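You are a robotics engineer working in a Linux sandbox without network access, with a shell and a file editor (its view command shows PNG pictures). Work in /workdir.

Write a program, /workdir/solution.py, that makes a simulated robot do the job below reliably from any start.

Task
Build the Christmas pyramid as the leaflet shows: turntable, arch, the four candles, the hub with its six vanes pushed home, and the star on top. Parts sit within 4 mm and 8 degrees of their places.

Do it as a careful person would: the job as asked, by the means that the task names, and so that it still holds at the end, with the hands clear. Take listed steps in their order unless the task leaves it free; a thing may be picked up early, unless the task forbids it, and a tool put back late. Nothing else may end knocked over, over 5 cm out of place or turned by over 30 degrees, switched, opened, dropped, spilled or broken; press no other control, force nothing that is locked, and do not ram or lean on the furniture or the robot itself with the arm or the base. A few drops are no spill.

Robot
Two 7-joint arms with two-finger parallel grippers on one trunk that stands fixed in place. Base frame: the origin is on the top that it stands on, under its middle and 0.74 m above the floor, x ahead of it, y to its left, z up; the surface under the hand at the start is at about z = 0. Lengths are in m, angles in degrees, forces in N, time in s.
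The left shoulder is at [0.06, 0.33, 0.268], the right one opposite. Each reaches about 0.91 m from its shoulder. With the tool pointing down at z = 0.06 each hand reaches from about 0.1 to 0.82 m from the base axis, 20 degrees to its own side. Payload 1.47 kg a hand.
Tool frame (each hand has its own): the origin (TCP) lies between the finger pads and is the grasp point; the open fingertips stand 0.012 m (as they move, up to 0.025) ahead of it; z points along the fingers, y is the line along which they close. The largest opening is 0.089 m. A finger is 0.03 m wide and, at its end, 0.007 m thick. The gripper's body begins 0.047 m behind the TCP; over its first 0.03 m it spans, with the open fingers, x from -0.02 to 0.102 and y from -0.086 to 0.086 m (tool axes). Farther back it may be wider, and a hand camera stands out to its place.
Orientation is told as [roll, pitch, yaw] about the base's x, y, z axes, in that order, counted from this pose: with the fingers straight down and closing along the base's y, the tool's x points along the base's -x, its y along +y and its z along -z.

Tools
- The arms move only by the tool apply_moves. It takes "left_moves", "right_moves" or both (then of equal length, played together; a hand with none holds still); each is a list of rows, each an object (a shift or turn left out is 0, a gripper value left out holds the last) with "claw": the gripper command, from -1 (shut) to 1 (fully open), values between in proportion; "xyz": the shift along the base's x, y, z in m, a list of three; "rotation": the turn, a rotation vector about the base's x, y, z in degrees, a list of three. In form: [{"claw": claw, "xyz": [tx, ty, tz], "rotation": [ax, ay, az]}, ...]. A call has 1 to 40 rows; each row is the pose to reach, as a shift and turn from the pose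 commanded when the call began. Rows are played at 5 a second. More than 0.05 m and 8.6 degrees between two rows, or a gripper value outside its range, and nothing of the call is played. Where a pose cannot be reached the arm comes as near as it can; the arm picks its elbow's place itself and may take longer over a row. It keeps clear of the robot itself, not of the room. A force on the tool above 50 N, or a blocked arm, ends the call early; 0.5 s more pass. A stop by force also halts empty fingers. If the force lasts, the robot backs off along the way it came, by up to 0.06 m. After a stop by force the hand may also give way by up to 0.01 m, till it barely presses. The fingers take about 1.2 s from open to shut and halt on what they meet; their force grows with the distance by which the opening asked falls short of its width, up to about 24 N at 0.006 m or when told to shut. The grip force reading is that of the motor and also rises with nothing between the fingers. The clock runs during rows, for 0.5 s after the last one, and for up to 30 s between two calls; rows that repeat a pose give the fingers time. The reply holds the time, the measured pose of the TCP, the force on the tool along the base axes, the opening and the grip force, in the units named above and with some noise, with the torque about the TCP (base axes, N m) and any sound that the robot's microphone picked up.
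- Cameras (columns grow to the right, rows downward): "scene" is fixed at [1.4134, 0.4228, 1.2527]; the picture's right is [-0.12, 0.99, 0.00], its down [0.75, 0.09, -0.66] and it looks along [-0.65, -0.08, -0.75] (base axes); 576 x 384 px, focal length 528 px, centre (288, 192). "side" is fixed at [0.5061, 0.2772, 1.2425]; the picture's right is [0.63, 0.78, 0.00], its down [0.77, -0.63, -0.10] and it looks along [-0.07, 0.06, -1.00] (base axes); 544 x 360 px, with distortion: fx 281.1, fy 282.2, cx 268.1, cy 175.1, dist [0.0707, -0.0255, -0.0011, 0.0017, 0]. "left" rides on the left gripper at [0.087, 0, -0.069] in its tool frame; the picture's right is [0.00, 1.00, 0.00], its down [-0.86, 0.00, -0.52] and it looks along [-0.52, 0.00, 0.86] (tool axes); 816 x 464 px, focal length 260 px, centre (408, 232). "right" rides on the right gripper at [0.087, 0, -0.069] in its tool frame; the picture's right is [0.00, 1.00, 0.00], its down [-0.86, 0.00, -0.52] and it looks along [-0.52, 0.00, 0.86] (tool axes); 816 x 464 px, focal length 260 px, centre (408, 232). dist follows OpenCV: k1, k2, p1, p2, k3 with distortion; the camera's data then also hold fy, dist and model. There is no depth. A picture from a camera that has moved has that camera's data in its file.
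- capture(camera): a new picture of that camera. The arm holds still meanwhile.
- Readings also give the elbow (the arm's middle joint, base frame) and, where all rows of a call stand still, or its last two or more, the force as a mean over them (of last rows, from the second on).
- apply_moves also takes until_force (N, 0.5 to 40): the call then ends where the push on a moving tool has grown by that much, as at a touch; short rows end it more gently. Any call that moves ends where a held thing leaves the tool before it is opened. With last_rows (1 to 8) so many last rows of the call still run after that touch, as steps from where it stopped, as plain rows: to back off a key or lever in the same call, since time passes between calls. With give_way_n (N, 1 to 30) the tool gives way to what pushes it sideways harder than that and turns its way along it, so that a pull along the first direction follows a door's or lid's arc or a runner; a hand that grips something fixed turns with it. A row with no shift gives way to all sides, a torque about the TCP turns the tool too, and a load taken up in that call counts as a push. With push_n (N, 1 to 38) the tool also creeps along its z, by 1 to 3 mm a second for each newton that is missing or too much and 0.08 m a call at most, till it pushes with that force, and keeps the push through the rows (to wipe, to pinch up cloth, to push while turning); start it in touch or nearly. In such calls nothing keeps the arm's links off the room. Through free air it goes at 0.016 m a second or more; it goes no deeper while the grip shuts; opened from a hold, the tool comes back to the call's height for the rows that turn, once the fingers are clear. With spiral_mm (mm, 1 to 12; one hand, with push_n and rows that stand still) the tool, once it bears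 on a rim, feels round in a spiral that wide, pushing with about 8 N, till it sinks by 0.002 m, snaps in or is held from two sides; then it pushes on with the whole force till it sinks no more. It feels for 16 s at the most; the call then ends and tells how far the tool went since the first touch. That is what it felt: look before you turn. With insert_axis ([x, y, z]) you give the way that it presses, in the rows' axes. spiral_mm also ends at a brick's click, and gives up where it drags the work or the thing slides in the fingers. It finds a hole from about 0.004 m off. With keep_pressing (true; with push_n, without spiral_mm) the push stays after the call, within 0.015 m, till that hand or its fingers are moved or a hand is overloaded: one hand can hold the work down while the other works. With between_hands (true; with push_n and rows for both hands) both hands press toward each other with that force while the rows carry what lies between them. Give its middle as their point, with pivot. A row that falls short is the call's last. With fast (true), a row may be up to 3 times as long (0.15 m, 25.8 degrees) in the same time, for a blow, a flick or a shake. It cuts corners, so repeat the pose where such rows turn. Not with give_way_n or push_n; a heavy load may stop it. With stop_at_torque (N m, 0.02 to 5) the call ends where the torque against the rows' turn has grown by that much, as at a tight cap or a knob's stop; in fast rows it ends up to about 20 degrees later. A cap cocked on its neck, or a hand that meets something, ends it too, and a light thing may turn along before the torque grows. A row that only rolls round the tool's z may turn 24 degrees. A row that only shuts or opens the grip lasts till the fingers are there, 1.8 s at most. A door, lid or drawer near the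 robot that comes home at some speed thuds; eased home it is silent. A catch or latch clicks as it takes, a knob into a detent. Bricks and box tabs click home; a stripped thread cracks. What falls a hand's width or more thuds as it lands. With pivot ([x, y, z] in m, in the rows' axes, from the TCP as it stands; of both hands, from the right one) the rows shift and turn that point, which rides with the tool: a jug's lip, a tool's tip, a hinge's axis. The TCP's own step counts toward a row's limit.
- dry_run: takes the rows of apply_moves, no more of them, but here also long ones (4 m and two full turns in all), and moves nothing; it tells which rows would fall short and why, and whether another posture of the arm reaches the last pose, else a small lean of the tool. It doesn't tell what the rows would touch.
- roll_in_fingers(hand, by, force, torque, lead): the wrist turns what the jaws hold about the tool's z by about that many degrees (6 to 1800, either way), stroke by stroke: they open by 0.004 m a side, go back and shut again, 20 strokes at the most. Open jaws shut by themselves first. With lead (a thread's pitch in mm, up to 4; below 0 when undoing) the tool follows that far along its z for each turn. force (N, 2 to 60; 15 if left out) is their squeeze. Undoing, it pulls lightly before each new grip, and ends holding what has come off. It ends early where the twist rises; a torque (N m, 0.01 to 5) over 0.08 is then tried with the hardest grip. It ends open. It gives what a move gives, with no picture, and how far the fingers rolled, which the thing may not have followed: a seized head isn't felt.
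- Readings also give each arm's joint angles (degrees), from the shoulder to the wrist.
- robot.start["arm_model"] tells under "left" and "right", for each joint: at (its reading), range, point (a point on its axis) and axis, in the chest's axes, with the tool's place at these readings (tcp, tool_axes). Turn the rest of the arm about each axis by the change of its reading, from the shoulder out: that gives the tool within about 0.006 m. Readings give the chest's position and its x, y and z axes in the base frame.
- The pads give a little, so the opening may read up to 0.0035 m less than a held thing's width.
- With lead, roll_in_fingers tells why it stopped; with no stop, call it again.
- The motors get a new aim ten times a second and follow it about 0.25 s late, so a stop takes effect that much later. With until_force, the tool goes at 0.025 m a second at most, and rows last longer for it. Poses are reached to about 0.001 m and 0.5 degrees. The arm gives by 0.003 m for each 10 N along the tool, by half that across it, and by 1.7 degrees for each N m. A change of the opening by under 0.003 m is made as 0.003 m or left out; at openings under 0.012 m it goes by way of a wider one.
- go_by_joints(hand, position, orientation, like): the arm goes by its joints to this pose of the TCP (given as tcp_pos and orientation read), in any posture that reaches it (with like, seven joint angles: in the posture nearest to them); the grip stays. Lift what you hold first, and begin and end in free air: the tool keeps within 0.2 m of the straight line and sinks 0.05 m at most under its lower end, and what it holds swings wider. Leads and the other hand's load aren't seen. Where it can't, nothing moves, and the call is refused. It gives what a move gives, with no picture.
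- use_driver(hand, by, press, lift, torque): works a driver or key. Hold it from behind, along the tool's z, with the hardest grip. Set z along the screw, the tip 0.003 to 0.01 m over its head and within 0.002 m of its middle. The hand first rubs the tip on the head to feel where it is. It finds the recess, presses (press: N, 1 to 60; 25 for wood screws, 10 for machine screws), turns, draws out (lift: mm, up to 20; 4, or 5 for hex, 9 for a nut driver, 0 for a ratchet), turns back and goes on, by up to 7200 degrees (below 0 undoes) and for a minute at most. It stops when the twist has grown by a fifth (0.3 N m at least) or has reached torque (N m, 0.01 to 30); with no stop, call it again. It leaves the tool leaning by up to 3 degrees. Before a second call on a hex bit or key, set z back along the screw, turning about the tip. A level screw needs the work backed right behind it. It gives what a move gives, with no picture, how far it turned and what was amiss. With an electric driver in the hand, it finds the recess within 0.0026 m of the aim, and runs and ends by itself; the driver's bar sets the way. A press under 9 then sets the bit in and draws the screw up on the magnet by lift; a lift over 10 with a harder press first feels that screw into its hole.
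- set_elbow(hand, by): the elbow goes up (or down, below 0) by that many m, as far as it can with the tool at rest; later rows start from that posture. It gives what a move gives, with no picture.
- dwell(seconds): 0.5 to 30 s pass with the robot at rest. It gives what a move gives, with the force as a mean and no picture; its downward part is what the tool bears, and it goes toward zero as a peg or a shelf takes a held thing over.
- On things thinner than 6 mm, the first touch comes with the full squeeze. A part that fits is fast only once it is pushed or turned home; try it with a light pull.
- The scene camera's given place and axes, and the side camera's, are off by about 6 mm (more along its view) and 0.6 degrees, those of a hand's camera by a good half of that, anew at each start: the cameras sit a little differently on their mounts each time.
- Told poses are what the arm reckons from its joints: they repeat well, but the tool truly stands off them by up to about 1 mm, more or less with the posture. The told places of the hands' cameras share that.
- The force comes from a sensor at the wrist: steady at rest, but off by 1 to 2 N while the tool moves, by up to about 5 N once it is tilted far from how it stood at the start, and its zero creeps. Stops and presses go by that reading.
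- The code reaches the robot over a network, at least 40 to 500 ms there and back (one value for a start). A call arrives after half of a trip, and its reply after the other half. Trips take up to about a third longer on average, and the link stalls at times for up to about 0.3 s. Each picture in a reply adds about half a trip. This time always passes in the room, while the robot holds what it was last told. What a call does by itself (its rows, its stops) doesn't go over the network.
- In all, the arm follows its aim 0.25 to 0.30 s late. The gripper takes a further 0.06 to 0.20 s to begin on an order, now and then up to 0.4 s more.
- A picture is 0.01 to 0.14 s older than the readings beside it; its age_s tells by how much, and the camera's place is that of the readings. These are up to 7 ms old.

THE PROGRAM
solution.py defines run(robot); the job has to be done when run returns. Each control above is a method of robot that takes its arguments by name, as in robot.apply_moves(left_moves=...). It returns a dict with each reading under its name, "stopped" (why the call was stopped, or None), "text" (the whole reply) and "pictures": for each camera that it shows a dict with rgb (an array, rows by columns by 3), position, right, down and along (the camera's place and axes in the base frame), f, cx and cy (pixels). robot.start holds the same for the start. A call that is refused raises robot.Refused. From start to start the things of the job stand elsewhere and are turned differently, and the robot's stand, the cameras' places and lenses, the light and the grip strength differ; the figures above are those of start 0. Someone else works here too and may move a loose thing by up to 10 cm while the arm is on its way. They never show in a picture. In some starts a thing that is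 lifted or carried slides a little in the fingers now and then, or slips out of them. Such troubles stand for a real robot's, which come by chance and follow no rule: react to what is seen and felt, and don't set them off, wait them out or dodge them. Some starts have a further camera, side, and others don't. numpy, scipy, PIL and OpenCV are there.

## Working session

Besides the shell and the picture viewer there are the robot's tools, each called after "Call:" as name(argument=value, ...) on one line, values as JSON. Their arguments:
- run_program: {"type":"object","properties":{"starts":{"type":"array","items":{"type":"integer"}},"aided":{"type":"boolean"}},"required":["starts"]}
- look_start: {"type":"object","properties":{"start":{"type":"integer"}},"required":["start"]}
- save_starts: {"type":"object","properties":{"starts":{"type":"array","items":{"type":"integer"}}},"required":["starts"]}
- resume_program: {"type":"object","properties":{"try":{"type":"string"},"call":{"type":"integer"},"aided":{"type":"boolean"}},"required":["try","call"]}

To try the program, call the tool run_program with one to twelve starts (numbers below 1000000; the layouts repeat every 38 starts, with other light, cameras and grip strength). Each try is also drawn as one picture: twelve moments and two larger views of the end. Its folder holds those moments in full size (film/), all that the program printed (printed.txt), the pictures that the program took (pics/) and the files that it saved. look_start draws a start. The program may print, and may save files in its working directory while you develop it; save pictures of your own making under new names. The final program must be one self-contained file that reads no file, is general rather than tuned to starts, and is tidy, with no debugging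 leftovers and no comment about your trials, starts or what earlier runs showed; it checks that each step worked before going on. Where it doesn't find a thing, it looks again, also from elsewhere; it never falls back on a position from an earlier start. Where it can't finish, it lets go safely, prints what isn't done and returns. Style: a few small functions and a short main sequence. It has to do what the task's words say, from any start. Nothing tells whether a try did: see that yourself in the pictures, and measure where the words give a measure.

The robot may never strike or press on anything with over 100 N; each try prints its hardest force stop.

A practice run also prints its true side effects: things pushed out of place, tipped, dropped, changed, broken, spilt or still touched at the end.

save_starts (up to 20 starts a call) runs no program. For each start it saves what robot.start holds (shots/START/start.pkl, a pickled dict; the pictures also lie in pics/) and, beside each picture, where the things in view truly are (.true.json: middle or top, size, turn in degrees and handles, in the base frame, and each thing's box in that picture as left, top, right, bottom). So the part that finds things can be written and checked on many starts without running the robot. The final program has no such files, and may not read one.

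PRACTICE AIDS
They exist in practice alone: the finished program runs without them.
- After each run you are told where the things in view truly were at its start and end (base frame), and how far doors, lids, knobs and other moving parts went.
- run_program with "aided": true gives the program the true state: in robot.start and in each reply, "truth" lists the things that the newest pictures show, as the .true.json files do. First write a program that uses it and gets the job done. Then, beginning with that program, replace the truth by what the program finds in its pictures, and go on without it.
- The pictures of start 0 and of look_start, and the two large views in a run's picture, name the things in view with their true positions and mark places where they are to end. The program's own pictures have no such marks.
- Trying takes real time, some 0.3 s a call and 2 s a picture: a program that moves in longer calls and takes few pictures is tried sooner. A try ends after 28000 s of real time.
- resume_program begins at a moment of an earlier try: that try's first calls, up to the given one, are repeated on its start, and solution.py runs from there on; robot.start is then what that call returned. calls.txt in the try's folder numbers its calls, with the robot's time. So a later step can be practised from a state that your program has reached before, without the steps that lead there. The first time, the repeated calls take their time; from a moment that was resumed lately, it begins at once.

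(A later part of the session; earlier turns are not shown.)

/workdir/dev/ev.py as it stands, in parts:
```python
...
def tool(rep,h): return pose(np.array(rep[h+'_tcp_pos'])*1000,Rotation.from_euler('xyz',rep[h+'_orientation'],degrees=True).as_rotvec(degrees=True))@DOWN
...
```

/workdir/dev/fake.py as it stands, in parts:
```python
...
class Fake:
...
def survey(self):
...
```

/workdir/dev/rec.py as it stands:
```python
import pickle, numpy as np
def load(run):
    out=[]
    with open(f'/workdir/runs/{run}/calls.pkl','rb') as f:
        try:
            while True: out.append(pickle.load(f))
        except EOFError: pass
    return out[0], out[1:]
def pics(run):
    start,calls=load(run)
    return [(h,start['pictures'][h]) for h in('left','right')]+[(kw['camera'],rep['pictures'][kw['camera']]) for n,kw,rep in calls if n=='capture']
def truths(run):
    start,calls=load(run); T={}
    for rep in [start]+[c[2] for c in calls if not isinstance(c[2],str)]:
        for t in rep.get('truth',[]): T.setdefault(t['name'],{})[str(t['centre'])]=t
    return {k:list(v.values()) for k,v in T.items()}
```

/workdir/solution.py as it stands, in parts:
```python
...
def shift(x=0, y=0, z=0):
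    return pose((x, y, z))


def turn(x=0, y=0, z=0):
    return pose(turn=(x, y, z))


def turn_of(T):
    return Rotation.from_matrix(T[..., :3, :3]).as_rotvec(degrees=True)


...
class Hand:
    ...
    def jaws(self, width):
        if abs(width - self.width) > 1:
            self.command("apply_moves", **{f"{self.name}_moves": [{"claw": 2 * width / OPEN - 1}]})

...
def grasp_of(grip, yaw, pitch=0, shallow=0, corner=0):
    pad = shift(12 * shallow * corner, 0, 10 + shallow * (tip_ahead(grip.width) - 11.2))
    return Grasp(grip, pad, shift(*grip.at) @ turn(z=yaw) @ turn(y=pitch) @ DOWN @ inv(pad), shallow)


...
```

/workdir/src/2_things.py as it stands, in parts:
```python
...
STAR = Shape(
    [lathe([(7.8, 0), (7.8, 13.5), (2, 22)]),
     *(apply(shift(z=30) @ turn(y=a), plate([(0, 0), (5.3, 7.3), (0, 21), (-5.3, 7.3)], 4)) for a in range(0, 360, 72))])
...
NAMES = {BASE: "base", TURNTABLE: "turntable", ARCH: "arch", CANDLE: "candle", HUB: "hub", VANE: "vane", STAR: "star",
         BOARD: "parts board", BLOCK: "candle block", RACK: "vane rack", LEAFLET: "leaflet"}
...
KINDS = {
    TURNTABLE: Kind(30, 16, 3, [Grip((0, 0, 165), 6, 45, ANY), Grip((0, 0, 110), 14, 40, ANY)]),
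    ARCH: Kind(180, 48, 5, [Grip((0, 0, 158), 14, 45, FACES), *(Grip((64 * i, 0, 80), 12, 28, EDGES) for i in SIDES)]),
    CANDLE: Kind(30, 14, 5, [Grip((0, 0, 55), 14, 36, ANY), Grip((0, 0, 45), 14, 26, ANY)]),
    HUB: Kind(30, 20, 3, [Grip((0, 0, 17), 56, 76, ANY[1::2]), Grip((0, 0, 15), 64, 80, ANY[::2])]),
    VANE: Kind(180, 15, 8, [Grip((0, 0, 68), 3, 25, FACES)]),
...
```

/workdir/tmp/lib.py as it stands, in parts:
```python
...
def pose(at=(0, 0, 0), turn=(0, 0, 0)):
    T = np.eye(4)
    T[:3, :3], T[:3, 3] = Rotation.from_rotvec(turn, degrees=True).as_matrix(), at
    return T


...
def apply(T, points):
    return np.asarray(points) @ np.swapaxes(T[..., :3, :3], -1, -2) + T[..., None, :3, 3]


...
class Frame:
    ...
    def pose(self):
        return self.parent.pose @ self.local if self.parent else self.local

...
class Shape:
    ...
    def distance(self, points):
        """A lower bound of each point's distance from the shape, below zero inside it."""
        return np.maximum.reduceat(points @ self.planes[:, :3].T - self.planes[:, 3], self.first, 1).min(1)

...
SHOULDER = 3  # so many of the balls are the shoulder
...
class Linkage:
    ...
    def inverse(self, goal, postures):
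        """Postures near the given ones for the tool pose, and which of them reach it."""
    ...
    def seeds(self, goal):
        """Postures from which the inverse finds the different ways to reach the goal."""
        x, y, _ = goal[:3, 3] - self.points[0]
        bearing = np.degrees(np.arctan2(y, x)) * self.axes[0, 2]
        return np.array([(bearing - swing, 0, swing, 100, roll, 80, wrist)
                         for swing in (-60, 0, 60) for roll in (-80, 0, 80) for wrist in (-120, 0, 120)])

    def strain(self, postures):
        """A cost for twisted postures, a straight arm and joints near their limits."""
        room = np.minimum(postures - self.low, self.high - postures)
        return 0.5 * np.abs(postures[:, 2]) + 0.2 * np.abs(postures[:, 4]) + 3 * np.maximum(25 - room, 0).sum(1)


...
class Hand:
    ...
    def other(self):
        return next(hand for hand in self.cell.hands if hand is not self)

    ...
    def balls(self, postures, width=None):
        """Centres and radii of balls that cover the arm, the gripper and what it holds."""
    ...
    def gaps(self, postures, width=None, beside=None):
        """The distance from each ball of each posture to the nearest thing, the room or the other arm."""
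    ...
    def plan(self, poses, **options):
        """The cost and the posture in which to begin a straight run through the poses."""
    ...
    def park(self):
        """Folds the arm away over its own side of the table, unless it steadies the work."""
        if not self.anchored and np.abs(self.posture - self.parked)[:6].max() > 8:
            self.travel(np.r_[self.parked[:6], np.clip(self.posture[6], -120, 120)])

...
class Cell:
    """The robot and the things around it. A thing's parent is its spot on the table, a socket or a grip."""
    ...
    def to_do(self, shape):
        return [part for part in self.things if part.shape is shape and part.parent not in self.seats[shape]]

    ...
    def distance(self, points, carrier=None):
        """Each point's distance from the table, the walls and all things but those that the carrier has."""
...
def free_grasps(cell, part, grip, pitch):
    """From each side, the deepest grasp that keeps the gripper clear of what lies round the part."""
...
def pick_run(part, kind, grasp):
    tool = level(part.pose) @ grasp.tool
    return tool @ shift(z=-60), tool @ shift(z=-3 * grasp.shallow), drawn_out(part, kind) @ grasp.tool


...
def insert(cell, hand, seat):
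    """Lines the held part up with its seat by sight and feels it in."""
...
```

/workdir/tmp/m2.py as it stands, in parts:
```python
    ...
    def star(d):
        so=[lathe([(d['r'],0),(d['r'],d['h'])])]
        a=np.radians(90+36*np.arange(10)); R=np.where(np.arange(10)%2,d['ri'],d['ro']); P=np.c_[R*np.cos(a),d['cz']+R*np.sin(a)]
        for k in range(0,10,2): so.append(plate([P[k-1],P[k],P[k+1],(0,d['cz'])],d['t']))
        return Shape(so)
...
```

View /workdir/tmp/a.png

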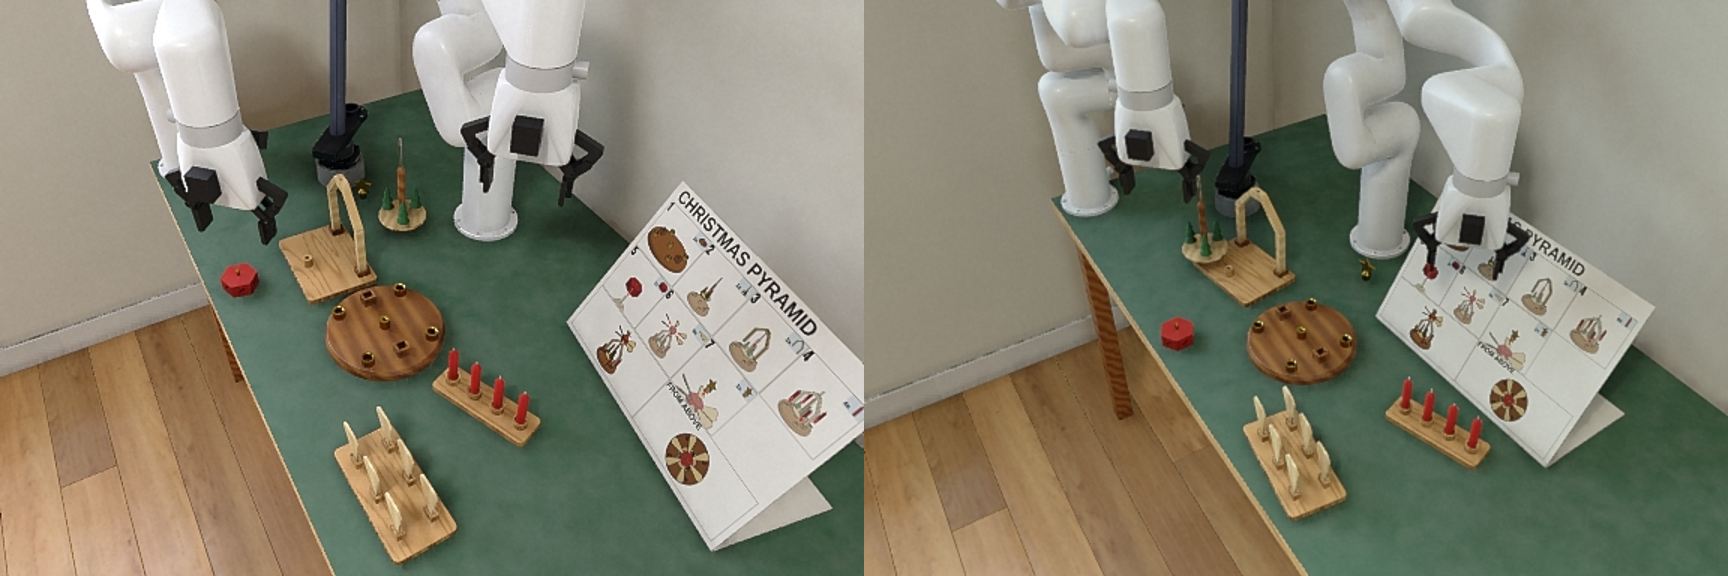

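```bash
cd /workdir && cat > tmp/s1.py <<'E'
import sys; sys.path.insert(0,'/workdir/dev')
from fake import *
def setup(k):
    r=Fake(k); cell=Cell(r)
    with contextlib.redirect_stdout(io.StringIO()): cell.survey()
    for shape,seats in cell.seats.items():
        if shape is not STAR:
            for p,s in zip(cell.to_do(shape),seats): p.parent,p.local=s,np.eye(4)
    for h in cell.hands: h.park()
    return cell
def why(hand,T,width,beside):
    P,ok=hand.linkage.inverse(T,[hand.posture,*hand.linkage.seeds(T)])
    if not ok.any(): return 'unreach'
    P=P[ok]; g=hand.gaps(P,width=width,beside=beside); i=g.min(1).argmax(); b=g[i].argmin()
    c,rad=hand.balls(P[i],width); pt=c[0,SHOULDER+b]
    d={NAMES.get(t.shape,'trunk'):t.shape.distance(apply(inv(t.pose),[pt]))[0]-rad[SHOULDER+b] for t in hand.cell.things}
    n=min(d,key=d.get)
    return f'gap {g[i].min():.0f} ball {b+SHOULDER} {n} {d[n]:.0f} q {P[i].round()} strain {hand.linkage.strain(P[i:i+1])[0]:.0f}'
if __name__=='__main__':
  for k in (31,24):
    cell=setup(k); star=cell.to_do(STAR)[0]; kind=KINDS[STAR]
    for gi,grip in enumerate(kind.grips):
        for pitch in (0,20,40,60):
            for g in free_grasps(cell,star,grip,pitch):
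                for hand in cell.hands:
                    print(k,gi,pitch,'z',(star.pose@g.tool)[:3,2].round(1),'x',(star.pose@g.tool)[:2,0].round(1),g.shallow,hand.name,why(hand,star.pose@g.tool,grip.opening,hand.other.parked),round(min(9999,hand.plan(pick_run(star,kind,g),width=grip.opening,beside=hand.other.parked)[0])))
E
OMP_NUM_THREADS=1 python tmp/s1.py | grep -v unreach | cut -c1-170
```

```text
31 1 0 z [-0.  0. -1.] x [ 0.9 -0.5] 0.7 right gap -56 ball 13 trunk 32 q [ 40.  80.  82.  69. -78.  86. 137.] strain 57 9999
31 1 20 z [-0.3  0.2 -0.9] x [ 0.8 -0.5] 0 left gap -2 ball 8 trunk -2 q [ -46. -102.   87.  171.   69.  110.  -72.] strain 138 9999
31 1 20 z [-0.3  0.2 -0.9] x [ 0.8 -0.5] 0 right gap -2 ball 37 star -2 q [ 28.  91.  90.  77. -76.  75. 133.] strain 60 9999
31 1 20 z [-0.3  0.2 -0.9] x [-0.8  0.5] 0.7 left gap -0 ball 26 star -0 q [-35. -54.  66. 174.  44.  69. 130.] strain 95 9999
31 1 20 z [-0.3  0.2 -0.9] x [-0.8  0.5] 0.7 right gap -0 ball 27 star -0 q [ 28.  78.  75.  79. -59.  65. -51.] strain 49 9999
31 1 40 z [-0.6  0.3 -0.8] x [ 0.7 -0.4] 0 left gap -37 ball 15 hub -8 q [ 57.  -8. -41. 162. -14.  64.  -1.] strain 43 9999
31 1 40 z [-0.6  0.3 -0.8] x [ 0.7 -0.4] 0 right gap -37 ball 15 hub -8 q [ 30.  65.  53.  85. -10.  43.  97.] strain 29 9999
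31 1 40 z [-0.6  0.3 -0.8] x [-0.7  0.4] 0 left gap -37 ball 15 hub -8 q [  96.  -42.  -87.  159.  -43.   81. -154.] strain 73 9999
31 1 40 z [-0.6  0.3 -0.8] x [-0.7  0.4] 0 right gap -37 ball 15 hub -8 q [ 29.  67.  56.  85. -14.  44. -81.] strain 31 9999
24 0 0 z [ 0. -0. -1.] x [-0.  1.] 1 left gap 2 ball 46 trunk 2 q [ 154.  -72.  -75.  166.  -71.   76. -129.] strain 94 165
24 0 0 z [ 0. -0. -1.] x [-0.  1.] 1 right gap -21 ball 13 trunk -21 q [ 10.  32.  80. 137. -46.  47.  33.] strain 49 9999
24 0 20 z [ 0.  -0.3 -0.9] x [ 0.  -0.9] 1 right gap -25 ball 15 trunk 69 q [-19. -64.  95. 119.  55.  88. 137.] strain 59 9999
24 0 20 z [ 0.  -0.3 -0.9] x [-0.   0.9] 0 left gap 7 ball 38 star 7 q [132. -14. -18. 168. 119. -14.  83.] strain 69 126
24 0 20 z [ 0.  -0.3 -0.9] x [-0.   0.9] 0 right gap -24 ball 15 trunk 62 q [-23. -54. 104. 119.  48.  78. -37.] strain 62 9999
24 0 40 z [ 0.  -0.6 -0.8] x [ 0.  -0.8] 0 right gap -79 ball 15 trunk -15 q [  39.   65.   70.   97.  -43.  102. -146.] strain 44 9999
24 0 40 z [ 0.  -0.6 -0.8] x [-0.   0.8] 0 right gap -79 ball 15 trunk -15 q [ 39.  65.  70.  97. -43. 102.  34.] strain 44 9999
24 0 60 z [ 0.  -0.9 -0.5] x [ 0.  -0.5] 0 right gap -73 ball 15 trunk -73 q [129.  81. -70.  70.  42. 127. 144.] strain 43 9999
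24 1 20 z [-0.3 -0.  -0.9] x [0.9 0. ] 0 left gap -2 ball 37 star -2 q [ 87. -14.  -8. 167.  33.  35.  52.] strain 44 9999
24 1 20 z [-0.3 -0.  -0.9] x [0.9 0. ] 0 right gap -2 ball 36 star -2 q [  4.  38.  74. 140. -29.  37. 100.] strain 43 9999
24 1 40 z [-0.6 -0.  -0.8] x [0.8 0. ] 0.85 left gap -1 ball 26 star -1 q [139. -29. -83. 162.  10.  42.  56.] strain 61 9999
24 1 40 z [-0.6 -0.  -0.8] x [0.8 0. ] 0.85 right gap -1 ball 27 star -1 q [ 80.  16.  -8. 133.  48.  59.  35.] strain 14 9999
24 1 40 z [-0.6 -0.  -0.8] x [-0.8 -0. ] 0 left gap -3 ball 36 star -3 q [ -17.   -7.   81.  158.   53.   58. -158.] strain 82 9999
24 1 40 z [-0.6 -0.  -0.8] x [-0.8 -0. ] 0 right gap -3 ball 37 star -3 q [  23.   26.   50.  135.   26.   45. -130.] strain 30 9999
24 1 60 z [-0.9 -0.  -0.5] x [-0.5 -0. ] 0 left gap -2 ball 36 star -2 q [  71.   17.  -18.  148.   51.   74. -169.] strain 76 9999
24 1 60 z [-0.9 -0.  -0.5] x [-0.5 -0. ] 0 right gap -2 ball 36 star -2 q [  23.   38.   42.  126.   32.   60. -141.] strain 27 9999
```

```bash
cd /workdir && ls -d runs/*start69 runs/*start24 runs/*start214 runs/*start221 2>/dev/null; for d in $(ls -d runs/*start69 runs/*start24 runs/*start214); do echo "## $d"; sed -n '/===== star/,$p' $d/log.txt | cut -c1-190 | head -14; done; grep -n "92" tmp/src_v1/2_things.py tmp/src_v2/2_things.py
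```

```text
runs/017_start24
runs/018_start69
runs/024_start214
## runs/017_start24
## runs/018_start69
## runs/024_start214
tmp/src_v1/2_things.py:37:LEAFLET = Shape([[oblong(420, 3, 0, 0, -95), oblong(420, 3, 266, 0, 52)], box(420, 192, 0, 2)])
tmp/src_v2/2_things.py:37:LEAFLET = Shape([[oblong(420, 3, 0, 0, -95), oblong(420, 3, 266, 0, 52)], box(420, 192, 0, 2)])
tmp/src_v2/2_things.py:40:     *(lathe([(r, 0), (r, top)], 60, 330 * i, n=12) for i in SIDES for r, top in ((92, 115), (66, 300)))])
```

```bash
cd /workdir && grep -n -A3 "^TRUNK" tmp/src_v1/2_things.py; for d in runs/017_start24 runs/018_start69 runs/024_start214; do echo "## $d"; grep -E "^(=====|MISHAP)" $d/log.txt | tr '\n' ' ' | cut -c1-300; echo; tail -3 $d/log.txt | cut -c1-200; done; cat tmp/r1.py; grep -h REFUSED runs/0*/log.txt | sed -E 's/[-0-9.]+/N/g' | sort | uniq -c | sort -rn | cut -c1-330 | head
```

```text
38:TRUNK = Shape(
39-    [lathe([(53, 0), (53, 140)], n=12), lathe([(27, 140), (27, 900)], n=12),
40-     *(lathe([(65, 0), (65, 300)], 60, 330 * i, n=12) for i in SIDES)])
41-
## runs/017_start24

   [15 36s/2.0] capture right
   [16 39s/2.9] go_by_j right t=24.1 [320.2 -29.6 319.9] [0.1, 0.0, 159.9] F [-0.3, 0.1, -0.1] w 88.8 [ 47 -16   2 118   0  78  69] 
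   [17 41s/2.1] capture right
## runs/018_start69

   [15 33s/2.0] capture right
   [16 36s/3.2] go_by_j right t=23.5 [319.5 -30.  319.9] [0.0, 0.3, 159.9] F [0.0, -0.2, 0.2] w 88.8 [ 47 -16   2 118   0  78  69] 
   [17 39s/2.1] capture right
## runs/024_start214
===== turntable MISHAP the left arm finds no way MISHAP the left arm was stopped on its way MISHAP the turntable is not where it was 

  File "solution.py", line 806, in search
    raise Trouble(f"the {NAMES[thing.shape]} is not to be seen")
<run_path>.Trouble: the turntable is not to be seen
import sys,glob,os; sys.path.insert(0,'/workdir/dev'); from off import *
np.set_printoptions(precision=0)
for d in sorted(glob.glob('runs/'+sys.argv[1]+'*')):
    run=os.path.basename(d); start,calls=load(run); state=start; n=0; seen=set()
    for name,kw,rep in calls:
        if isinstance(rep,str):
            h=kw['hand']; o='left' if h=='right' else 'right'; key=tuple(np.round(kw['like']))
            if key not in seen: print(run[4:],n,h,np.array(kw['position'])*1000,np.array(kw['orientation']),'q',np.array(kw['like']),'from',np.array(state[h+'_joint angles']),'w',round(state[h+'_width']*1000),rep[:60])
            seen.add(key)
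        else:
            n+=1
            if 'left_width' in rep: state=rep
    150    REFUSED go_by_joints it found no way there; nothing moved
```

```bash
cd /workdir && for r in 02; do OMP_NUM_THREADS=1 python tmp/r1.py $r; done | cut -c1-150 | awk '{print}' | head -50; cat tmp/r2.py | head -30
```

```text
import sys,glob,os,types; sys.path.insert(0,'/workdir/dev'); from off import *
np.set_printoptions(precision=0)
rows=[]
COL=Shape([lathe([(27,140),(27,900)],n=12)]); FOOT=Shape([lathe([(53,0),(53,140)],n=12)])
for d in sorted(glob.glob('runs/02[246]*')):
    run=os.path.basename(d); start,calls=load(run); cell=Cell(types.SimpleNamespace(start=start)); H=dict(left=cell.left,right=cell.right); seen=set(); n=0
    for name,kw,rep in calls:
        ref=isinstance(rep,str); n+=not ref
        if run=='026_start225' and n==72 and not ref:
            q=np.linspace(cell.left.posture,rep['left_joint angles'],30); c,r=cell.left.balls(q); g=LEAFLET.distance(apply(inv(shift(382,735)@turn(z=50)),c.reshape(-1,3))).reshape(30,-1)-r; print('leaflet gap',g.min(),g.min(0).argmin(),cell.left.posture)
        if not ref and 'left_width' in rep: [h.read(rep) for h in cell.hands]
        if name=='capture': continue
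        h=H[kw.get('hand') or ('left' if 'left_moves' in kw else 'right')]; q=np.array(kw['like']) if ref else h.posture
        if ref and tuple(q.round()) in seen: continue
        if ref: seen.add(tuple(q.round()))
        c,r=h.balls(q); c=c[0]; g=COL.distance(c)-r; f=FOOT.distance(c)-r
        oc,orr=h.other.balls(h.other.posture); D=cdist(c,oc[0])-r[:,None]-orr; D[17:,17:]=999
        own=cdist(c[15:],c[:6])-r[15:,None]-r[:6]; ob=norm(c[14:,:2]-c[0,:2]*[0,0]-h.linkage.points[0,:2],axis=1)-r[14:]+np.maximum(c[14:,2]-260,0)
        rows.append((ref,run[:3]+run[9:],n,h.name[0],g.min(),g.argmin(),D.min(),np.unravel_index(D.argmin(),D.shape),own.min(),ob.min(),f.min(),q))
P=lambda x:print(x[0],x[1],x[2],x[3],f'col {x[4]:.0f}/{x[5]} other {x[6]:.0f}/{x[7][0]},{x[7][1]} own {x[8]:.0f} base {x[9]:.0f} foot {x[10]:.0f}',x[11])
for x in rows:
    if x[0] and min(x[4],x[6],x[8],x[9]-63)<45: P(x)
for k in (4,6,8,9,10):
    print('accepted, least',k); [P(x) for x in sorted([x for x in rows if not x[0]],key=lambda x:x[k])[:9:3]]
ok=np.array([x[11] for x in rows if not x[0]]); print(ok.min(0),ok.max(0),cell.left.linkage.low,cell.left.linkage.high)Traceback (most recent call last):
  File "/workdir/tmp/r1.py", line 4, in <module>
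    run=os.path.basename(d); start,calls=load(run); state=start; n=0; seen=set()
                                         ~~~~^^^^^
  File "/workdir/dev/rec.py", line 4, in load
    with open(f'/workdir/runs/{run}/calls.pkl','rb') as f:
         ~~~~^^^^^^^^^^^^^^^^^^^^^^^^^^^^^^^^^^^^^^^
FileNotFoundError: [Errno 2] No such file or directory: '/workdir/runs/020_start38/calls.pkl'
```

```bash
cd /workdir && for r in 022 024 026; do OMP_NUM_THREADS=1 python tmp/r1.py $r 2>/dev/null; done | cut -c1-150 | sed 's/it found.*//' | head -40; df -h /workdir | tail -1; du -sh runs
```

```text
start149 275 left [454. 426. 196.] [-103.   32.  -33.] q [-29.  58. -11.  74.  50. 145. 151.] from [ -40.   19.   44.   91.    5.   84. -114.] w 3 it 
start137 215 left [517. 331. 212.] [-90.  35. -50.] q [-16.  72.  -7.  38.  54. 153. 169.] from [ 1. 30. -1. 67.  0. 83. 37.] w 3 
start202 376 right [119.  98. 262.] [  1.  15. -25.] q [ 76. -11.  -1. 125.  16.  63. -87.] from [ 59.  55.   3.  25.  -3. 102.  14.] w 30 
start205 20 right [102. 140. 236.] [  0.   0. 129.] q [ 85.   0.   0. 116.   0.  64. 135.] from [ 48. -16.   1. 118.   0.  78.  29.] w 44 
start205 26 right [102. 140. 236.] [   0.   -0. -141.] q [ 85.   0.  -0. 116.   0.  64.  45.] from [ 77. -23.   2. 108.   1.  95. 120.] w 44 
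start218 54 left [150. 215. 237.] [ 0. 20. 47.] q [ -17.  -77.   20.  160.   32.  112. -141.] from [   2.  -30.   -0.  118.    0.   92. -141.] w 45 it
start218 367 left [377. 419. 284.] [-50.  24. -10.] q [-29.   8.  -6. 105.  24. 115. 147.] from [ -28.   42.   44.   71.  -16.   93. -143.] w 3 it fou
start219 279 left [368. 515. 464.] [-84.  19. -16.] q [-32.  34. -36.  64.  64. 168. 155.] from [ -7.  55. -24.  71.  52. 146. 150.] w 25 
start220 256 left [770. 363. 149.] [   0.    0. -127.] q [-4. 65.  5. 30. -4. 85. 51.] from [-35. -30.   0. 118.   0.  92. 120.] w 25 
start220 262 left [770. 363. 149.] [-0. -0. 53.] q [  -3.   65.    0.   30.   -0.   86. -130.] from [ -8. -30.  -0. 118.  -0.  92. -22.] w 25 
start222 20 left [154. 222. 234.] [   0.   -0. -166.] q [ -30. -102.   30.  158.   34.  120.   -4.] from [-33. -30.  -1. 118.  -1.  92. -79.] w 45 it 
start224 325 left [484. 336. 210.] [-90.  35. -40.] q [ -7.  57. -26.  69.  54. 146. 150.] from [-64. -22.  31.  99.  12.  65.  63.] w 3 
start225 208 left [432. 434. 213.] [-89.  35.  -9.] q [-30.  39. -17.  97.  51. 129. 151.] from [-28.  29.  58.  63. -26. 100. -96.] w 3 
start225 208 left [364. 433. 278.] [-46.  21.   3.] q [-32.  -0.  -8. 115.  26. 107. 150.] from [-28.  29.  58.  63. -26. 100. -96.] w 3 
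start225 301 left [374. 420. 283.] [-50.  24. -10.] q [-29.   8.  -6. 106.  24. 115. 147.] from [ -31.    7.   16.   61.   25.   51. -125.] w 3 it fou
start225 301 left [319. 509. 391.] [-0.  0.  1.] q [-35. -30.   0. 118.   0.  92. 147.] from [ -31.    7.   16.   61.   25.   51. -125.] w 3 
start226 46 right [174. 159. 240.] [   0.   -0. -161.] q [ 77.   6.  -0. 108.   0.  66.  58.] from [ 65. -30.   2. 118.   1.  92.  20.] w 45 
start226 52 right [174. 159. 240.] [-0. -0. 19.] q [  77.    6.    0.  108.   -0.   66. -122.] from [  49.   10.  -13.   78.  -21.   83. -116.] w 45 i
start226 255 left [433. 362. 211.] [-90.  35. -16.] q [-22.  35. -15. 104.  52. 126. 150.] from [-70.   2.  45.  52.   6.  88.  62.] w 3 
start226 395 left [ 166. -123.  110.] [   0.   20. -143.] q [ 81.  16.   3. 117. -21.  60. 134.] from [ 21. -30.   2. 118.   1.  92. 141.] w 30 it fou
start228 385 left [374. 521. 461.] [-82.  19. -14.] q [-31.  36. -39.  62.  66. 168. 154.] from [ -6.  57. -28.  69.  54. 147. 149.] w 30 
start229 202 left [424. 397. 309.] [-42.  25. -10.] q [-21.  11.  -5.  95.  24. 116. 155.] from [-36.  18.  32.  20.  -1.  72.  80.] w 3 
start229 202 left [517. 401. 421.] [ -9.  -9. -48.] q [-20.   3.   5.  82.  12.  99. 117.] from [-36.  18.  32.  20.  -1.  72.  80.] w 3 
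start229 203 left [482. 338. 213.] [-89.  35. -38.] q [-16.  52. -11.  72.  47. 140. 155.] from [-19.  -5.  16.  69.  -0.  82.  80.] w 3 
start229 373 left [355. 523. 467.] [-85.  21. -17.] q [-41.  32. -21.  64.  59. 166. 160.] from [-16.  53. -10.  71.  47. 140. 155.] w 30 
/dev/vda        252G  7.6G   74G  10% /
5.9G	runs
```

```bash
cd /workdir && OMP_NUM_THREADS=1 python tmp/r2.py 2>&1 | cut -c1-150 | head -50; cat dev/off.py | head -30
```

```text
leaflet gap 186.70049997034386 23 [  17.  -24.   -1.  140.   -1.   64. -118.]
True 024202 376 r col 19/13 other 57/19,2 own 304 base 400 foot 95 [ 76. -11.  -1. 125.  16.  63. -87.]
True 024205 20 r col -30/12 other 18/17,2 own 326 base 435 foot 83 [ 85.   0.   0. 116.   0.  64. 135.]
True 024205 26 r col -30/12 other 20/42,2 own 326 base 434 foot 97 [ 85.   0.  -0. 116.   0.  64.  45.]
True 024218 54 l col 156/19 other 383/19,0 own -25 base 97 foot 145 [ -17.  -77.   20.  160.   32.  112. -141.]
True 026220 256 l col 181/1 other 10/5,42 own 324 base 655 foot 156 [-4. 65.  5. 30. -4. 85. 51.]
True 026220 262 l col 181/1 other 7/5,42 own 316 base 635 foot 156 [  -3.   65.    0.   30.   -0.   86. -130.]
True 026222 20 l col 92/11 other 330/10,6 own -26 base 101 foot 129 [ -30. -102.   30.  158.   34.  120.   -4.]
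True 026226 46 r col 31/12 other 19/42,1 own 326 base 461 foot 144 [ 77.   6.  -0. 108.   0.  66.  58.]
True 026226 52 r col 31/12 other 19/43,1 own 326 base 461 foot 144 [  77.    6.    0.  108.   -0.   66. -122.]
True 026226 395 l col 25/11 other 31/16,0 own 324 base 411 foot 81 [ 81.  16.   3. 117. -21.  60. 134.]
accepted, least 4
False 022137 23 l col -49/19 other 176/15,8 own 244 base 394 foot 214 [ 84. -30.   1. 118.   1.  92. -83.]
False 024205 31 r col -13/13 other 140/42,2 own 282 base 437 foot 209 [ 75. -21.   4. 112.   1.  88.  80.]
False 024137 54 r col -8/13 other 96/42,2 own 303 base 388 foot 89 [ 73. -13.   5. 126.   1.  66.  33.]
accepted, least 6
False 024212 162 l col 181/1 other 4/14,17 own 221 base 259 foot 156 [ -1.  -9.   4. 154.   1.  35. 136.]
False 024218 102 l col 181/1 other 6/14,17 own 220 base 259 foot 156 [ -1. -10.   4. 154.   0.  36. 138.]
False 024205 173 l col 181/1 other 6/14,18 own 215 base 262 foot 156 [ -1. -12.   4. 152.  -1.  41. 138.]
accepted, least 8
False 026222 32 l col 150/15 other 355/15,0 own -27 base 85 foot 138 [ 116.  -73.  -46.  160.  -34.  105. -153.]
False 026222 34 l col 150/15 other 343/15,7 own -13 base 123 foot 143 [ 117.  -72.  -40.  154.  -29.  110. -153.]
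False 022137 29 l col 135/42 other 350/42,0 own 6 base 89 foot 109 [101. -83. -25. 169. -25.  93. -85.]
accepted, least 9
False 026222 32 l col 150/15 other 355/15,0 own -27 base 85 foot 138 [ 116.  -73.  -46.  160.  -34.  105. -153.]
False 022137 29 l col 135/42 other 350/42,0 own 6 base 89 foot 109 [101. -83. -25. 169. -25.  93. -85.]
False 026225 52 l col 98/19 other 336/19,0 own 7 base 92 foot 86 [120. -95. -39. 168. -40. 104. -28.]
accepted, least 10
False 026223 25 r col 24/42 other 187/19,1 own 147 base 219 foot 29 [ 79. -40.   2. 160.   2.  60.  12.]
False 026223 26 r col 34/42 other 187/19,1 own 148 base 220 foot 43 [ 79. -40.   2. 160.   2.  60.  12.]
False 022114 373 l col 57/14 other 87/19,0 own 289 base 354 foot 46 [ 69.  -0.   7. 143.  35.  31. -88.]
[ -98.  -99.  -74.   17.  -68.    9. -162.] [148.  73. 124. 173.  61. 153. 169.] [-175. -116. -175.   27. -175.  -95. -175.] [175. 118. 175. 181. 175.
import sys,time; sys.path.insert(0,'/workdir/dev'); sys.path.insert(0,'/workdir/tmp')
from rec import *; from lib import *
np.set_printoptions(precision=2, suppress=True, linewidth=200)
RUNS=['017_start24']+[f'018_start{s}' for s in (38,40,50,57,58,61,69,75)]
def draw(view,things,scene,scale=2,crop=None,colour=(255,0,255)):
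    im=cv2.resize((view.rgb*255).astype(np.uint8),None,fx=scale,fy=scale,interpolation=cv2.INTER_CUBIC)
    for v,t,p,n in outlines([view],things,scene):
        for q in (view.project(apply(t.pose,p))+.5)*scale-.5:
            cv2.circle(im,(int(q[0]*16),int(q[1]*16)),8,colour,-1,cv2.LINE_AA,4)
    if crop is not None:
        x0,y0,x1,y1=[int(c*scale) for c in crop]; pad=600
        im=np.pad(im,((pad,pad),(pad,pad),(0,0)))[y0+pad:y1+pad,x0+pad:x1+pad]
    return im
def sheet(ims,cols,out='/workdir/tmp/a.png'):
    H=max(i.shape[0] for i in ims); W=max(i.shape[1] for i in ims)
    ims=[np.pad(i,((0,H-i.shape[0]),(0,W-i.shape[1]),(0,0))) for i in ims]
    while len(ims)%cols: ims.append(ims[0]*0)
    cv2.imwrite(out,np.vstack([np.hstack(ims[i:i+cols]) for i in range(0,len(ims),cols)])[...,::-1])
def true_frames(run):
    out={}
    S={'pyramid base':BASE,'pyramid turntable':TURNTABLE,'pyramid arch':ARCH,'pyramid hub':HUB,'pyramid star':STAR,'pyramid candle':CANDLE,'candle block':BLOCK,'vane rack':RACK,'parts board':BOARD,'leaflet':LEAFLET,'pyramid vane':VANE}
    for k,v in truths(run).items():
        for i,t in enumerate(v):
            if k in S:
                c=np.array(t['centre'])*1000
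                out[k+str(i)]=Frame(shift(c[0],c[1],t['foot_top_z'][0]*1000)@turn(z=t['yaw']),shape=S[k])
    return out
def calib(ps):
    v=View({**ps[0],'rgb':np.max([p['rgb'] for p in ps],0)},CAMERA); f=Frame(v.tool,shape=fingers_shape(88.7))
    scan([v],[f],[],v.camera,(12,12,24,0,0,0),1.2)
```

```bash
cd /workdir && cat > dev/p8.py <<'E'

def run(robot):
    f=open('log.txt','w',buffering=1)
    cell=Cell(robot)
    for h in cell.hands: h.jaws(30)
    def probe(hand,T,label):
        now=hand.tool.pose
        row={'xyz':list((T-now)[:3,3]/1000),'rotation':list(turn_of(T@inv(now)))}
        try: text=robot.dry_run(**{hand.name+'_moves':[row]})['text']
        except robot.Refused as e: text='REF '+str(e)
        print(label,hand.name,text.replace('\n',' | ')[:420],file=f)
    k=31 if robot.start['truth'] and any(t['name'].endswith('star') and t['centre'][1]>.3 for t in robot.start['truth']) else 24
    star=shift(189,322)@turn(z=60) if k==31 else shift(57,70)@turn(z=91)
    for gi,grip in enumerate(KINDS[STAR].grips):
        for yaw in grip.yaws:
            for pitch in (0,20,-20):
                T=star@grasp_of(grip,yaw,pitch).tool
                for hand in cell.hands: probe(hand,T,f'{k} g{gi} y{yaw} p{pitch} z{T[:3,2].round(1)} x{T[:2,0].round(1)}')
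E
cat src/[1-6]*.py dev/p8.py > solution.py
```

```text
(no output)
```

Call:
run_program(starts=[69,24], aided=true)

```text
start 69: the program ran to its end; ended at 5 s after 26 calls; force stops 0; side effects: none; picture: runs/027_start69/film.png
truly, at the start (base frame, m): pyramid turntable middle [0.207, -0.007, 0.11], turned 53.0 degrees; pyramid arch middle [0.188, 0.104, 0.094], turned 53.0 degrees; pyramid hub middle [0.437, 0.013, 0.019], turned 47.0 degrees; pyramid star middle [0.189, 0.322, 0.026], turned 60.0 degrees; pyramid vane middle [0.63, 0.223, 0.055], turned -52.0 degrees; pyramid vane middle [0.678, 0.26, 0.055], turned -52.0 degrees; pyramid vane middle [0.725, 0.297, 0.055], turned -52.0 degrees; pyramid vane middle [0.6, 0.263, 0.055], turned -52.0 degrees; pyramid vane middle [0.647, 0.3, 0.055], turned -52.0 degrees; pyramid vane middle [0.694, 0.337, 0.055], turned -52.0 degrees; pyramid candle middle [0.522, 0.44, 0.049], turned 63.0 degrees; pyramid candle middle [0.541, 0.477, 0.049], turned 63.0 degrees; pyramid candle middle [0.56, 0.515, 0.049], turned 63.0 degrees; pyramid candle middle [0.578, 0.553, 0.049], turned 63.0 degrees; leaflet middle [0.369, 0.578, 0.133], turned 48.0 degrees; pyramid base middle [0.4, 0.237, 0.019], turned 45.0 degrees
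truly, at the end (base frame, m): pyramid turntable middle [0.207, -0.007, 0.11], turned 53.0 degrees; pyramid arch middle [0.188, 0.104, 0.094], turned 53.0 degrees; pyramid hub middle [0.437, 0.013, 0.019], turned 47.0 degrees; pyramid star middle [0.189, 0.322, 0.026], turned 60.0 degrees; pyramid vane middle [0.63, 0.223, 0.055], turned -52.0 degrees; pyramid vane middle [0.678, 0.26, 0.055], turned -52.0 degrees; pyramid vane middle [0.725, 0.297, 0.055], turned -52.0 degrees; pyramid vane middle [0.6, 0.263, 0.055], turned -52.0 degrees; pyramid vane middle [0.647, 0.3, 0.055], turned -52.0 degrees; pyramid vane middle [0.694, 0.337, 0.055], turned -52.0 degrees; pyramid candle middle [0.522, 0.44, 0.049], turned 63.0 degrees; pyramid candle middle [0.541, 0.477, 0.049], turned 63.0 degrees; pyramid candle middle [0.56, 0.515, 0.049], turned 63.0 degrees; pyramid candle middle [0.578, 0.553, 0.049], turned 63.0 degrees; leaflet middle [0.369, 0.578, 0.133], turned 48.0 degrees; pyramid base middle [0.4, 0.237, 0.019], turned 45.0 degrees

start 24: the program ran to its end; ended at 5 s after 26 calls; force stops 0; side effects: none; picture: runs/027_start24/film.png
truly, at the start (base frame, m): pyramid turntable middle [0.116, 0.175, 0.098], turned 52.0 degrees; pyramid arch middle [0.235, 0.109, 0.094], turned 43.0 degrees; pyramid hub middle [0.363, -0.049, 0.019], turned 33.0 degrees; pyramid star middle [0.057, 0.07, 0.026], turned 91.0 degrees; pyramid vane middle [0.65, 0.28, 0.055], turned -43.0 degrees; pyramid vane middle [0.691, 0.323, 0.055], turned -43.0 degrees; pyramid vane middle [0.733, 0.367, 0.055], turned -43.0 degrees; pyramid vane middle [0.614, 0.314, 0.055], turned -43.0 degrees; pyramid vane middle [0.655, 0.358, 0.055], turned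 -43.0 degrees; pyramid vane middle [0.696, 0.401, 0.055], turned -43.0 degrees; pyramid candle middle [0.471, 0.373, 0.049], turned 67.0 degrees; pyramid candle middle [0.488, 0.411, 0.049], turned 67.0 degrees; pyramid candle middle [0.504, 0.45, 0.049], turned 67.0 degrees; pyramid candle middle [0.521, 0.489, 0.049], turned 67.0 degrees; pyramid base middle [0.4, 0.237, 0.019], turned 45.0 degrees; parts board middle [0.266, 0.076, 0.015], turned 43.0 degrees
truly, at the end (base frame, m): pyramid turntable middle [0.116, 0.175, 0.098], turned 52.0 degrees; pyramid arch middle [0.235, 0.109, 0.094], turned 43.0 degrees; pyramid hub middle [0.363, -0.049, 0.019], turned 33.0 degrees; pyramid star middle [0.057, 0.07, 0.026], turned 91.0 degrees; pyramid vane middle [0.65, 0.28, 0.055], turned -43.0 degrees; pyramid vane middle [0.691, 0.323, 0.055], turned -43.0 degrees; pyramid vane middle [0.733, 0.367, 0.055], turned -43.0 degrees; pyramid vane middle [0.614, 0.314, 0.055], turned -43.0 degrees; pyramid vane middle [0.655, 0.358, 0.055], turned -43.0 degrees; pyramid vane middle [0.696, 0.401, 0.055], turned -43.0 degrees; pyramid candle middle [0.471, 0.373, 0.049], turned 67.0 degrees; pyramid candle middle [0.488, 0.411, 0.049], turned 67.0 degrees; pyramid candle middle [0.504, 0.45, 0.049], turned 67.0 degrees; pyramid candle middle [0.521, 0.489, 0.049], turned 67.0 degrees; pyramid base middle [0.4, 0.237, 0.019], turned 45.0 degrees; parts board middle [0.266, 0.076, 0.015], turned 43.0 degrees
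```

```bash
cd /workdir && head -3 runs/027_start69/log.txt; echo; for s in 69 24; do sed -E 's/dry run[^|]*\|//; s/ +/ /g' runs/027_start$s/log.txt | cut -c1-260; done | sed -n '1,48p'
```

```text
31 g0 y0 p0 z[ 0.  0. -1.] x[-0.5 -0.9] left left hand would fall short: row 1 (row 1: the arm would meet the robot's body; short by 0.143 m and 25.0 degrees; no clear posture reaches the last pose from here; it does with the tool turned by [-4.0, 14.0, 0.0] degrees about the base axes)
31 g0 y0 p0 z[ 0.  0. -1.] x[-0.5 -0.9] right right hand would fall short: row 1 (row 1: the arm would meet the other arm; short by 0.054 m and 8.0 degrees; no clear posture reaches the last pose from here; it does with the tool turned by [7.0, 13.0, 0.0] degrees about the base axes)
31 g0 y0 p20 z[-0.2 -0.3 -0.9] x[-0.5 -0.8] left left hand would fall short: row 1 (row 1: the arm would meet the robot's body; short by 0.115 m and 22.0 degrees; another posture of the arm reaches the last pose)

31 g0 y0 p0 z[ 0. 0. -1.] x[-0.5 -0.9] left left hand would fall short: row 1 (row 1: the arm would meet the robot's body; short by 0.143 m and 25.0 degrees; no clear posture reaches the last pose from here; it does with the tool turned by [-4.0, 14.0, 0.0] de
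31 g0 y0 p0 z[ 0. 0. -1.] x[-0.5 -0.9] right right hand would fall short: row 1 (row 1: the arm would meet the other arm; short by 0.054 m and 8.0 degrees; no clear posture reaches the last pose from here; it does with the tool turned by [7.0, 13.0, 0.0] degre
31 g0 y0 p20 z[-0.2 -0.3 -0.9] x[-0.5 -0.8] left left hand would fall short: row 1 (row 1: the arm would meet the robot's body; short by 0.115 m and 22.0 degrees; another posture of the arm reaches the last pose)
31 g0 y0 p20 z[-0.2 -0.3 -0.9] x[-0.5 -0.8] right right hand would fall short: row 1 (row 1: the arm is stretched; short by 0.044 m and 6.0 degrees; no clear posture reaches the last pose from here; it does with the tool turned by [28.0, 7.0, -7.0] degrees abo
31 g0 y0 p-20 z[ 0.2 0.3 -0.9] x[-0.5 -0.8] left left hand would fall short: row 1 (row 1: the arm would meet the robot's body; short by 0.154 m and 29.0 degrees; no clear posture reaches the last pose from here; it does with the tool turned by [-26.0, 15.0, 0
31 g0 y0 p-20 z[ 0.2 0.3 -0.9] x[-0.5 -0.8] right right hand would fall short: row 1 (row 1: the arm would meet the other arm; short by 0.075 m and 11.0 degrees; no clear posture reaches the last pose from here; it does with the tool turned by [-8.0, 28.0, 7.0
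31 g0 y180 p0 z[-0. -0. -1.] x[0.5 0.9] left left hand would fall short: row 1 (row 1: joint 2, 4 at its end (1 is at the shoulder); short by 0.04 m and 14.0 degrees; no clear posture reaches the last pose from here; it does with the tool turned by [8.0, 13.0,
31 g0 y180 p0 z[-0. -0. -1.] x[0.5 0.9] right right hand would fall short: row 1 (row 1: the arm would meet the other arm; short by 0.067 m and 18.0 degrees; no clear posture reaches the last pose from here; it does with the tool turned by [7.0, 13.0, 0.0] deg
31 g0 y180 p20 z[ 0.2 0.3 -0.9] x[0.5 0.8] left left hand would fall short: row 1 (row 1: joint 2, 4 at its end (1 is at the shoulder); short by 0.052 m and 18.0 degrees; no clear posture reaches the last pose from here; it does with the tool turned by [14.0, 
31 g0 y180 p20 z[ 0.2 0.3 -0.9] x[0.5 0.8] right right hand would fall short: row 1 (row 1: the arm would meet the other arm; short by 0.071 m and 19.0 degrees; no clear posture reaches the last pose from here; it does with the tool turned by [14.0, 24.0, 10.0
31 g0 y180 p-20 z[-0.2 -0.3 -0.9] x[0.5 0.8] left every row is in reach
31 g0 y180 p-20 z[-0.2 -0.3 -0.9] x[0.5 0.8] right right hand would fall short: row 1 (row 1: the arm is stretched; short by 0.052 m and 14.0 degrees; no clear posture reaches the last pose from here; it does with the tool turned by [28.0, 7.0, -7.0] degrees a
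31 g1 y90 p0 z[-0. 0. -1.] x[ 0.9 -0.5] left left hand would fall short: row 1 (row 1: joint 2, 7 at its end (1 is at the shoulder); short by 0.163 m and 71.0 degrees; another posture of the arm reaches the last pose)
31 g1 y90 p0 z[-0. 0. -1.] x[ 0.9 -0.5] right right hand would fall short: row 1 (row 1: joint 7 at its end (1 is at the shoulder); short by 0.142 m and 48.0 degrees; no clear posture reaches the last pose from here; it does with the tool turned by [15.0, 26.0
31 g1 y90 p20 z[ 0.3 -0.2 -0.9] x[ 0.8 -0.5] left left hand would fall short: row 1 (row 1: the arm would meet the robot's body; short by 0.146 m and 64.0 degrees; no clear posture reaches the last pose from here; it does with the tool turned by [-24.0, 14.0, 
31 g1 y90 p20 z[ 0.3 -0.2 -0.9] x[ 0.8 -0.5] right right hand would fall short: row 1 (row 1: joint 7 at its end (1 is at the shoulder); short by 0.146 m and 49.0 degrees; no clear posture reaches the last pose from here)
31 g1 y90 p-20 z[-0.3 0.2 -0.9] x[ 0.8 -0.5] left left hand would fall short: row 1 (row 1: joint 2, 7 at its end (1 is at the shoulder); short by 0.181 m and 79.0 degrees; another posture of the arm reaches the last pose)
31 g1 y90 p-20 z[-0.3 0.2 -0.9] x[ 0.8 -0.5] right right hand would fall short: row 1 (row 1: joint 7 at its end (1 is at the shoulder); short by 0.144 m and 50.0 degrees; another posture of the arm reaches the last pose)
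31 g1 y270 p0 z[ 0. -0. -1.] x[-0.9 0.5] left left hand would fall short: row 1 (row 1: the arm would meet the robot's body; short by 0.083 m and 7.0 degrees; no clear posture reaches the last pose from here; it does with the tool turned by [-26.0, 15.0, 0.0] 
31 g1 y270 p0 z[ 0. -0. -1.] x[-0.9 0.5] right right hand would fall short: row 1 (row 1: the arm would meet the robot's body; short by 0.071 m and 4.0 degrees; no clear posture reaches the last pose from here; it does with the tool turned by [15.0, 26.0, 0.0]
31 g1 y270 p20 z[-0.3 0.2 -0.9] x[-0.8 0.5] left left hand would fall short: row 1 (row 1: the arm would meet the robot's body; short by 0.037 m and 4.0 degrees; no clear posture reaches the last pose from here; it does with the tool turned by [-12.0, 7.0, 5.0
31 g1 y270 p20 z[-0.3 0.2 -0.9] x[-0.8 0.5] right right hand would fall short: row 1 (row 1: the arm would meet the robot's body; short by 0.018 m and 1.0 degrees; no clear posture reaches the last pose from here; it does with the tool turned by [7.0, 13.0, 0.
31 g1 y270 p-20 z[ 0.3 -0.2 -0.9] x[-0.8 0.5] left left hand would fall short: row 1 (row 1: the arm would meet the robot's body; short by 0.12 m and 12.0 degrees; no clear posture reaches the last pose from here; it does with the tool turned by [-7.0, 28.0, -
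31 g1 y270 p-20 z[ 0.3 -0.2 -0.9] x[-0.8 0.5] right right hand would fall short: row 1 (row 1: the arm would meet the other arm; short by 0.121 m and 10.0 degrees; no clear posture reaches the last pose from here)
24 g0 y0 p0 z[-0. 0. -1.] x[ 0. -1.] left left hand would fall short: row 1 (row 1: the arm would meet the robot's body; short by 0.342 m and 54.0 degrees; another posture of the arm reaches the last pose)
24 g0 y0 p0 z[-0. 0. -1.] x[ 0. -1.] right every row is in reach
24 g0 y0 p20 z[ 0. -0.3 -0.9] x[ 0. -0.9] left left hand would fall short: row 1 (row 1: the arm would meet the robot's body; short by 0.327 m and 52.0 degrees; another posture of the arm reaches the last pose)
24 g0 y0 p20 z[ 0. -0.3 -0.9] x[ 0. -0.9] right every row is in reach
24 g0 y0 p-20 z[-0. 0.3 -0.9] x[ 0. -0.9] left left hand would fall short: row 1 (row 1: the arm would meet the robot's body; short by 0.367 m and 58.0 degrees; no clear posture reaches the last pose from here; it does with the tool turned by [-15.0, 0.0, 0.0]
24 g0 y0 p-20 z[-0. 0.3 -0.9] x[ 0. -0.9] right right hand would fall short: row 1 (row 1: joint 7 at its end (1 is at the shoulder); short by 0.016 m and 3.0 degrees; no clear posture reaches the last pose from here; it does with the tool turned by [-15.0, 0.
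24 g0 y180 p0 z[ 0. -0. -1.] x[-0. 1.] left every row is in reach
24 g0 y180 p0 z[ 0. -0. -1.] x[-0. 1.] right every row is in reach
24 g0 y180 p20 z[-0. 0.3 -0.9] x[-0. 0.9] left every row is in reach
24 g0 y180 p20 z[-0. 0.3 -0.9] x[-0. 0.9] right every row is in reach
24 g0 y180 p-20 z[ 0. -0.3 -0.9] x[-0. 0.9] left left hand would fall short: row 1 (row 1: the arm would meet the robot's body; short by 0.231 m and 36.0 degrees; another posture of the arm reaches the last pose)
24 g0 y180 p-20 z[ 0. -0.3 -0.9] x[-0. 0.9] right right hand would fall short: row 1 (row 1: the arm would meet the other arm; short by 0.057 m and 11.0 degrees; another posture of the arm reaches the last pose)
24 g1 y90 p0 z[-0. -0. -1.] x[1. 0.] left every row is in reach
24 g1 y90 p0 z[-0. -0. -1.] x[1. 0.] right every row is in reach
24 g1 y90 p20 z[ 0.3 0. -0.9] x[0.9 0. ] left left hand would fall short: row 1 (row 1: the arm would meet the robot's body; short by 0.005 m and 1.0 degrees; no clear posture reaches the last pose from here; it does with the tool turned by [-14.0, 0.0, -5.0] 
24 g1 y90 p20 z[ 0.3 0. -0.9] x[0.9 0. ] right right hand would fall short: row 1 (row 1: the arm would meet the robot's body; short by 0.015 m and 6.0 degrees; no clear posture reaches the last pose from here; it does with the tool turned by [-14.0, 0.0, -5.0
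24 g1 y90 p-20 z[-0.3 -0. -0.9] x[0.9 0. ] left every row is in reach
24 g1 y90 p-20 z[-0.3 -0. -0.9] x[0.9 0. ] right every row is in reach
24 g1 y270 p0 z[ 0. 0. -1.] x[-1. -0.] left left hand would fall short: row 1 (row 1: the arm would meet the robot's body; short by 0.307 m and 0.0 degrees; another posture of the arm reaches the last pose)
24 g1 y270 p0 z[ 0. 0. -1.] x[-1. -0.] right every row is in reach
24 g1 y270 p20 z[-0.3 -0. -0.9] x[-0.9 -0. ] left left hand would fall short: row 1 (row 1: the arm would meet the robot's body; short by 0.279 m and 9.0 degrees; another posture of the arm reaches the last pose)
24 g1 y270 p20 z[-0.3 -0. -0.9] x[-0.9 -0. ] right every row is in reach
24 g1 y270 p-20 z[ 0.3 0. -0.9] x[-0.9 -0. ] left left hand would fall short: row 1 (row 1: the arm would meet the robot's body; short by 0.345 m and 12.0 degrees; no clear posture reaches the last pose from here; it does with the tool turned by [-14.0, 0.0, -
24 g1 y270 p-20 z[ 0.3 0. -0.9] x[-0.9 -0. ] right right hand would fall short: row 1 (row 1: the arm would meet the robot's body; short by 0.014 m and 1.0 degrees; no clear posture reaches the last pose from here; it does with the tool turned by [-14.0, 0.0, 
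```

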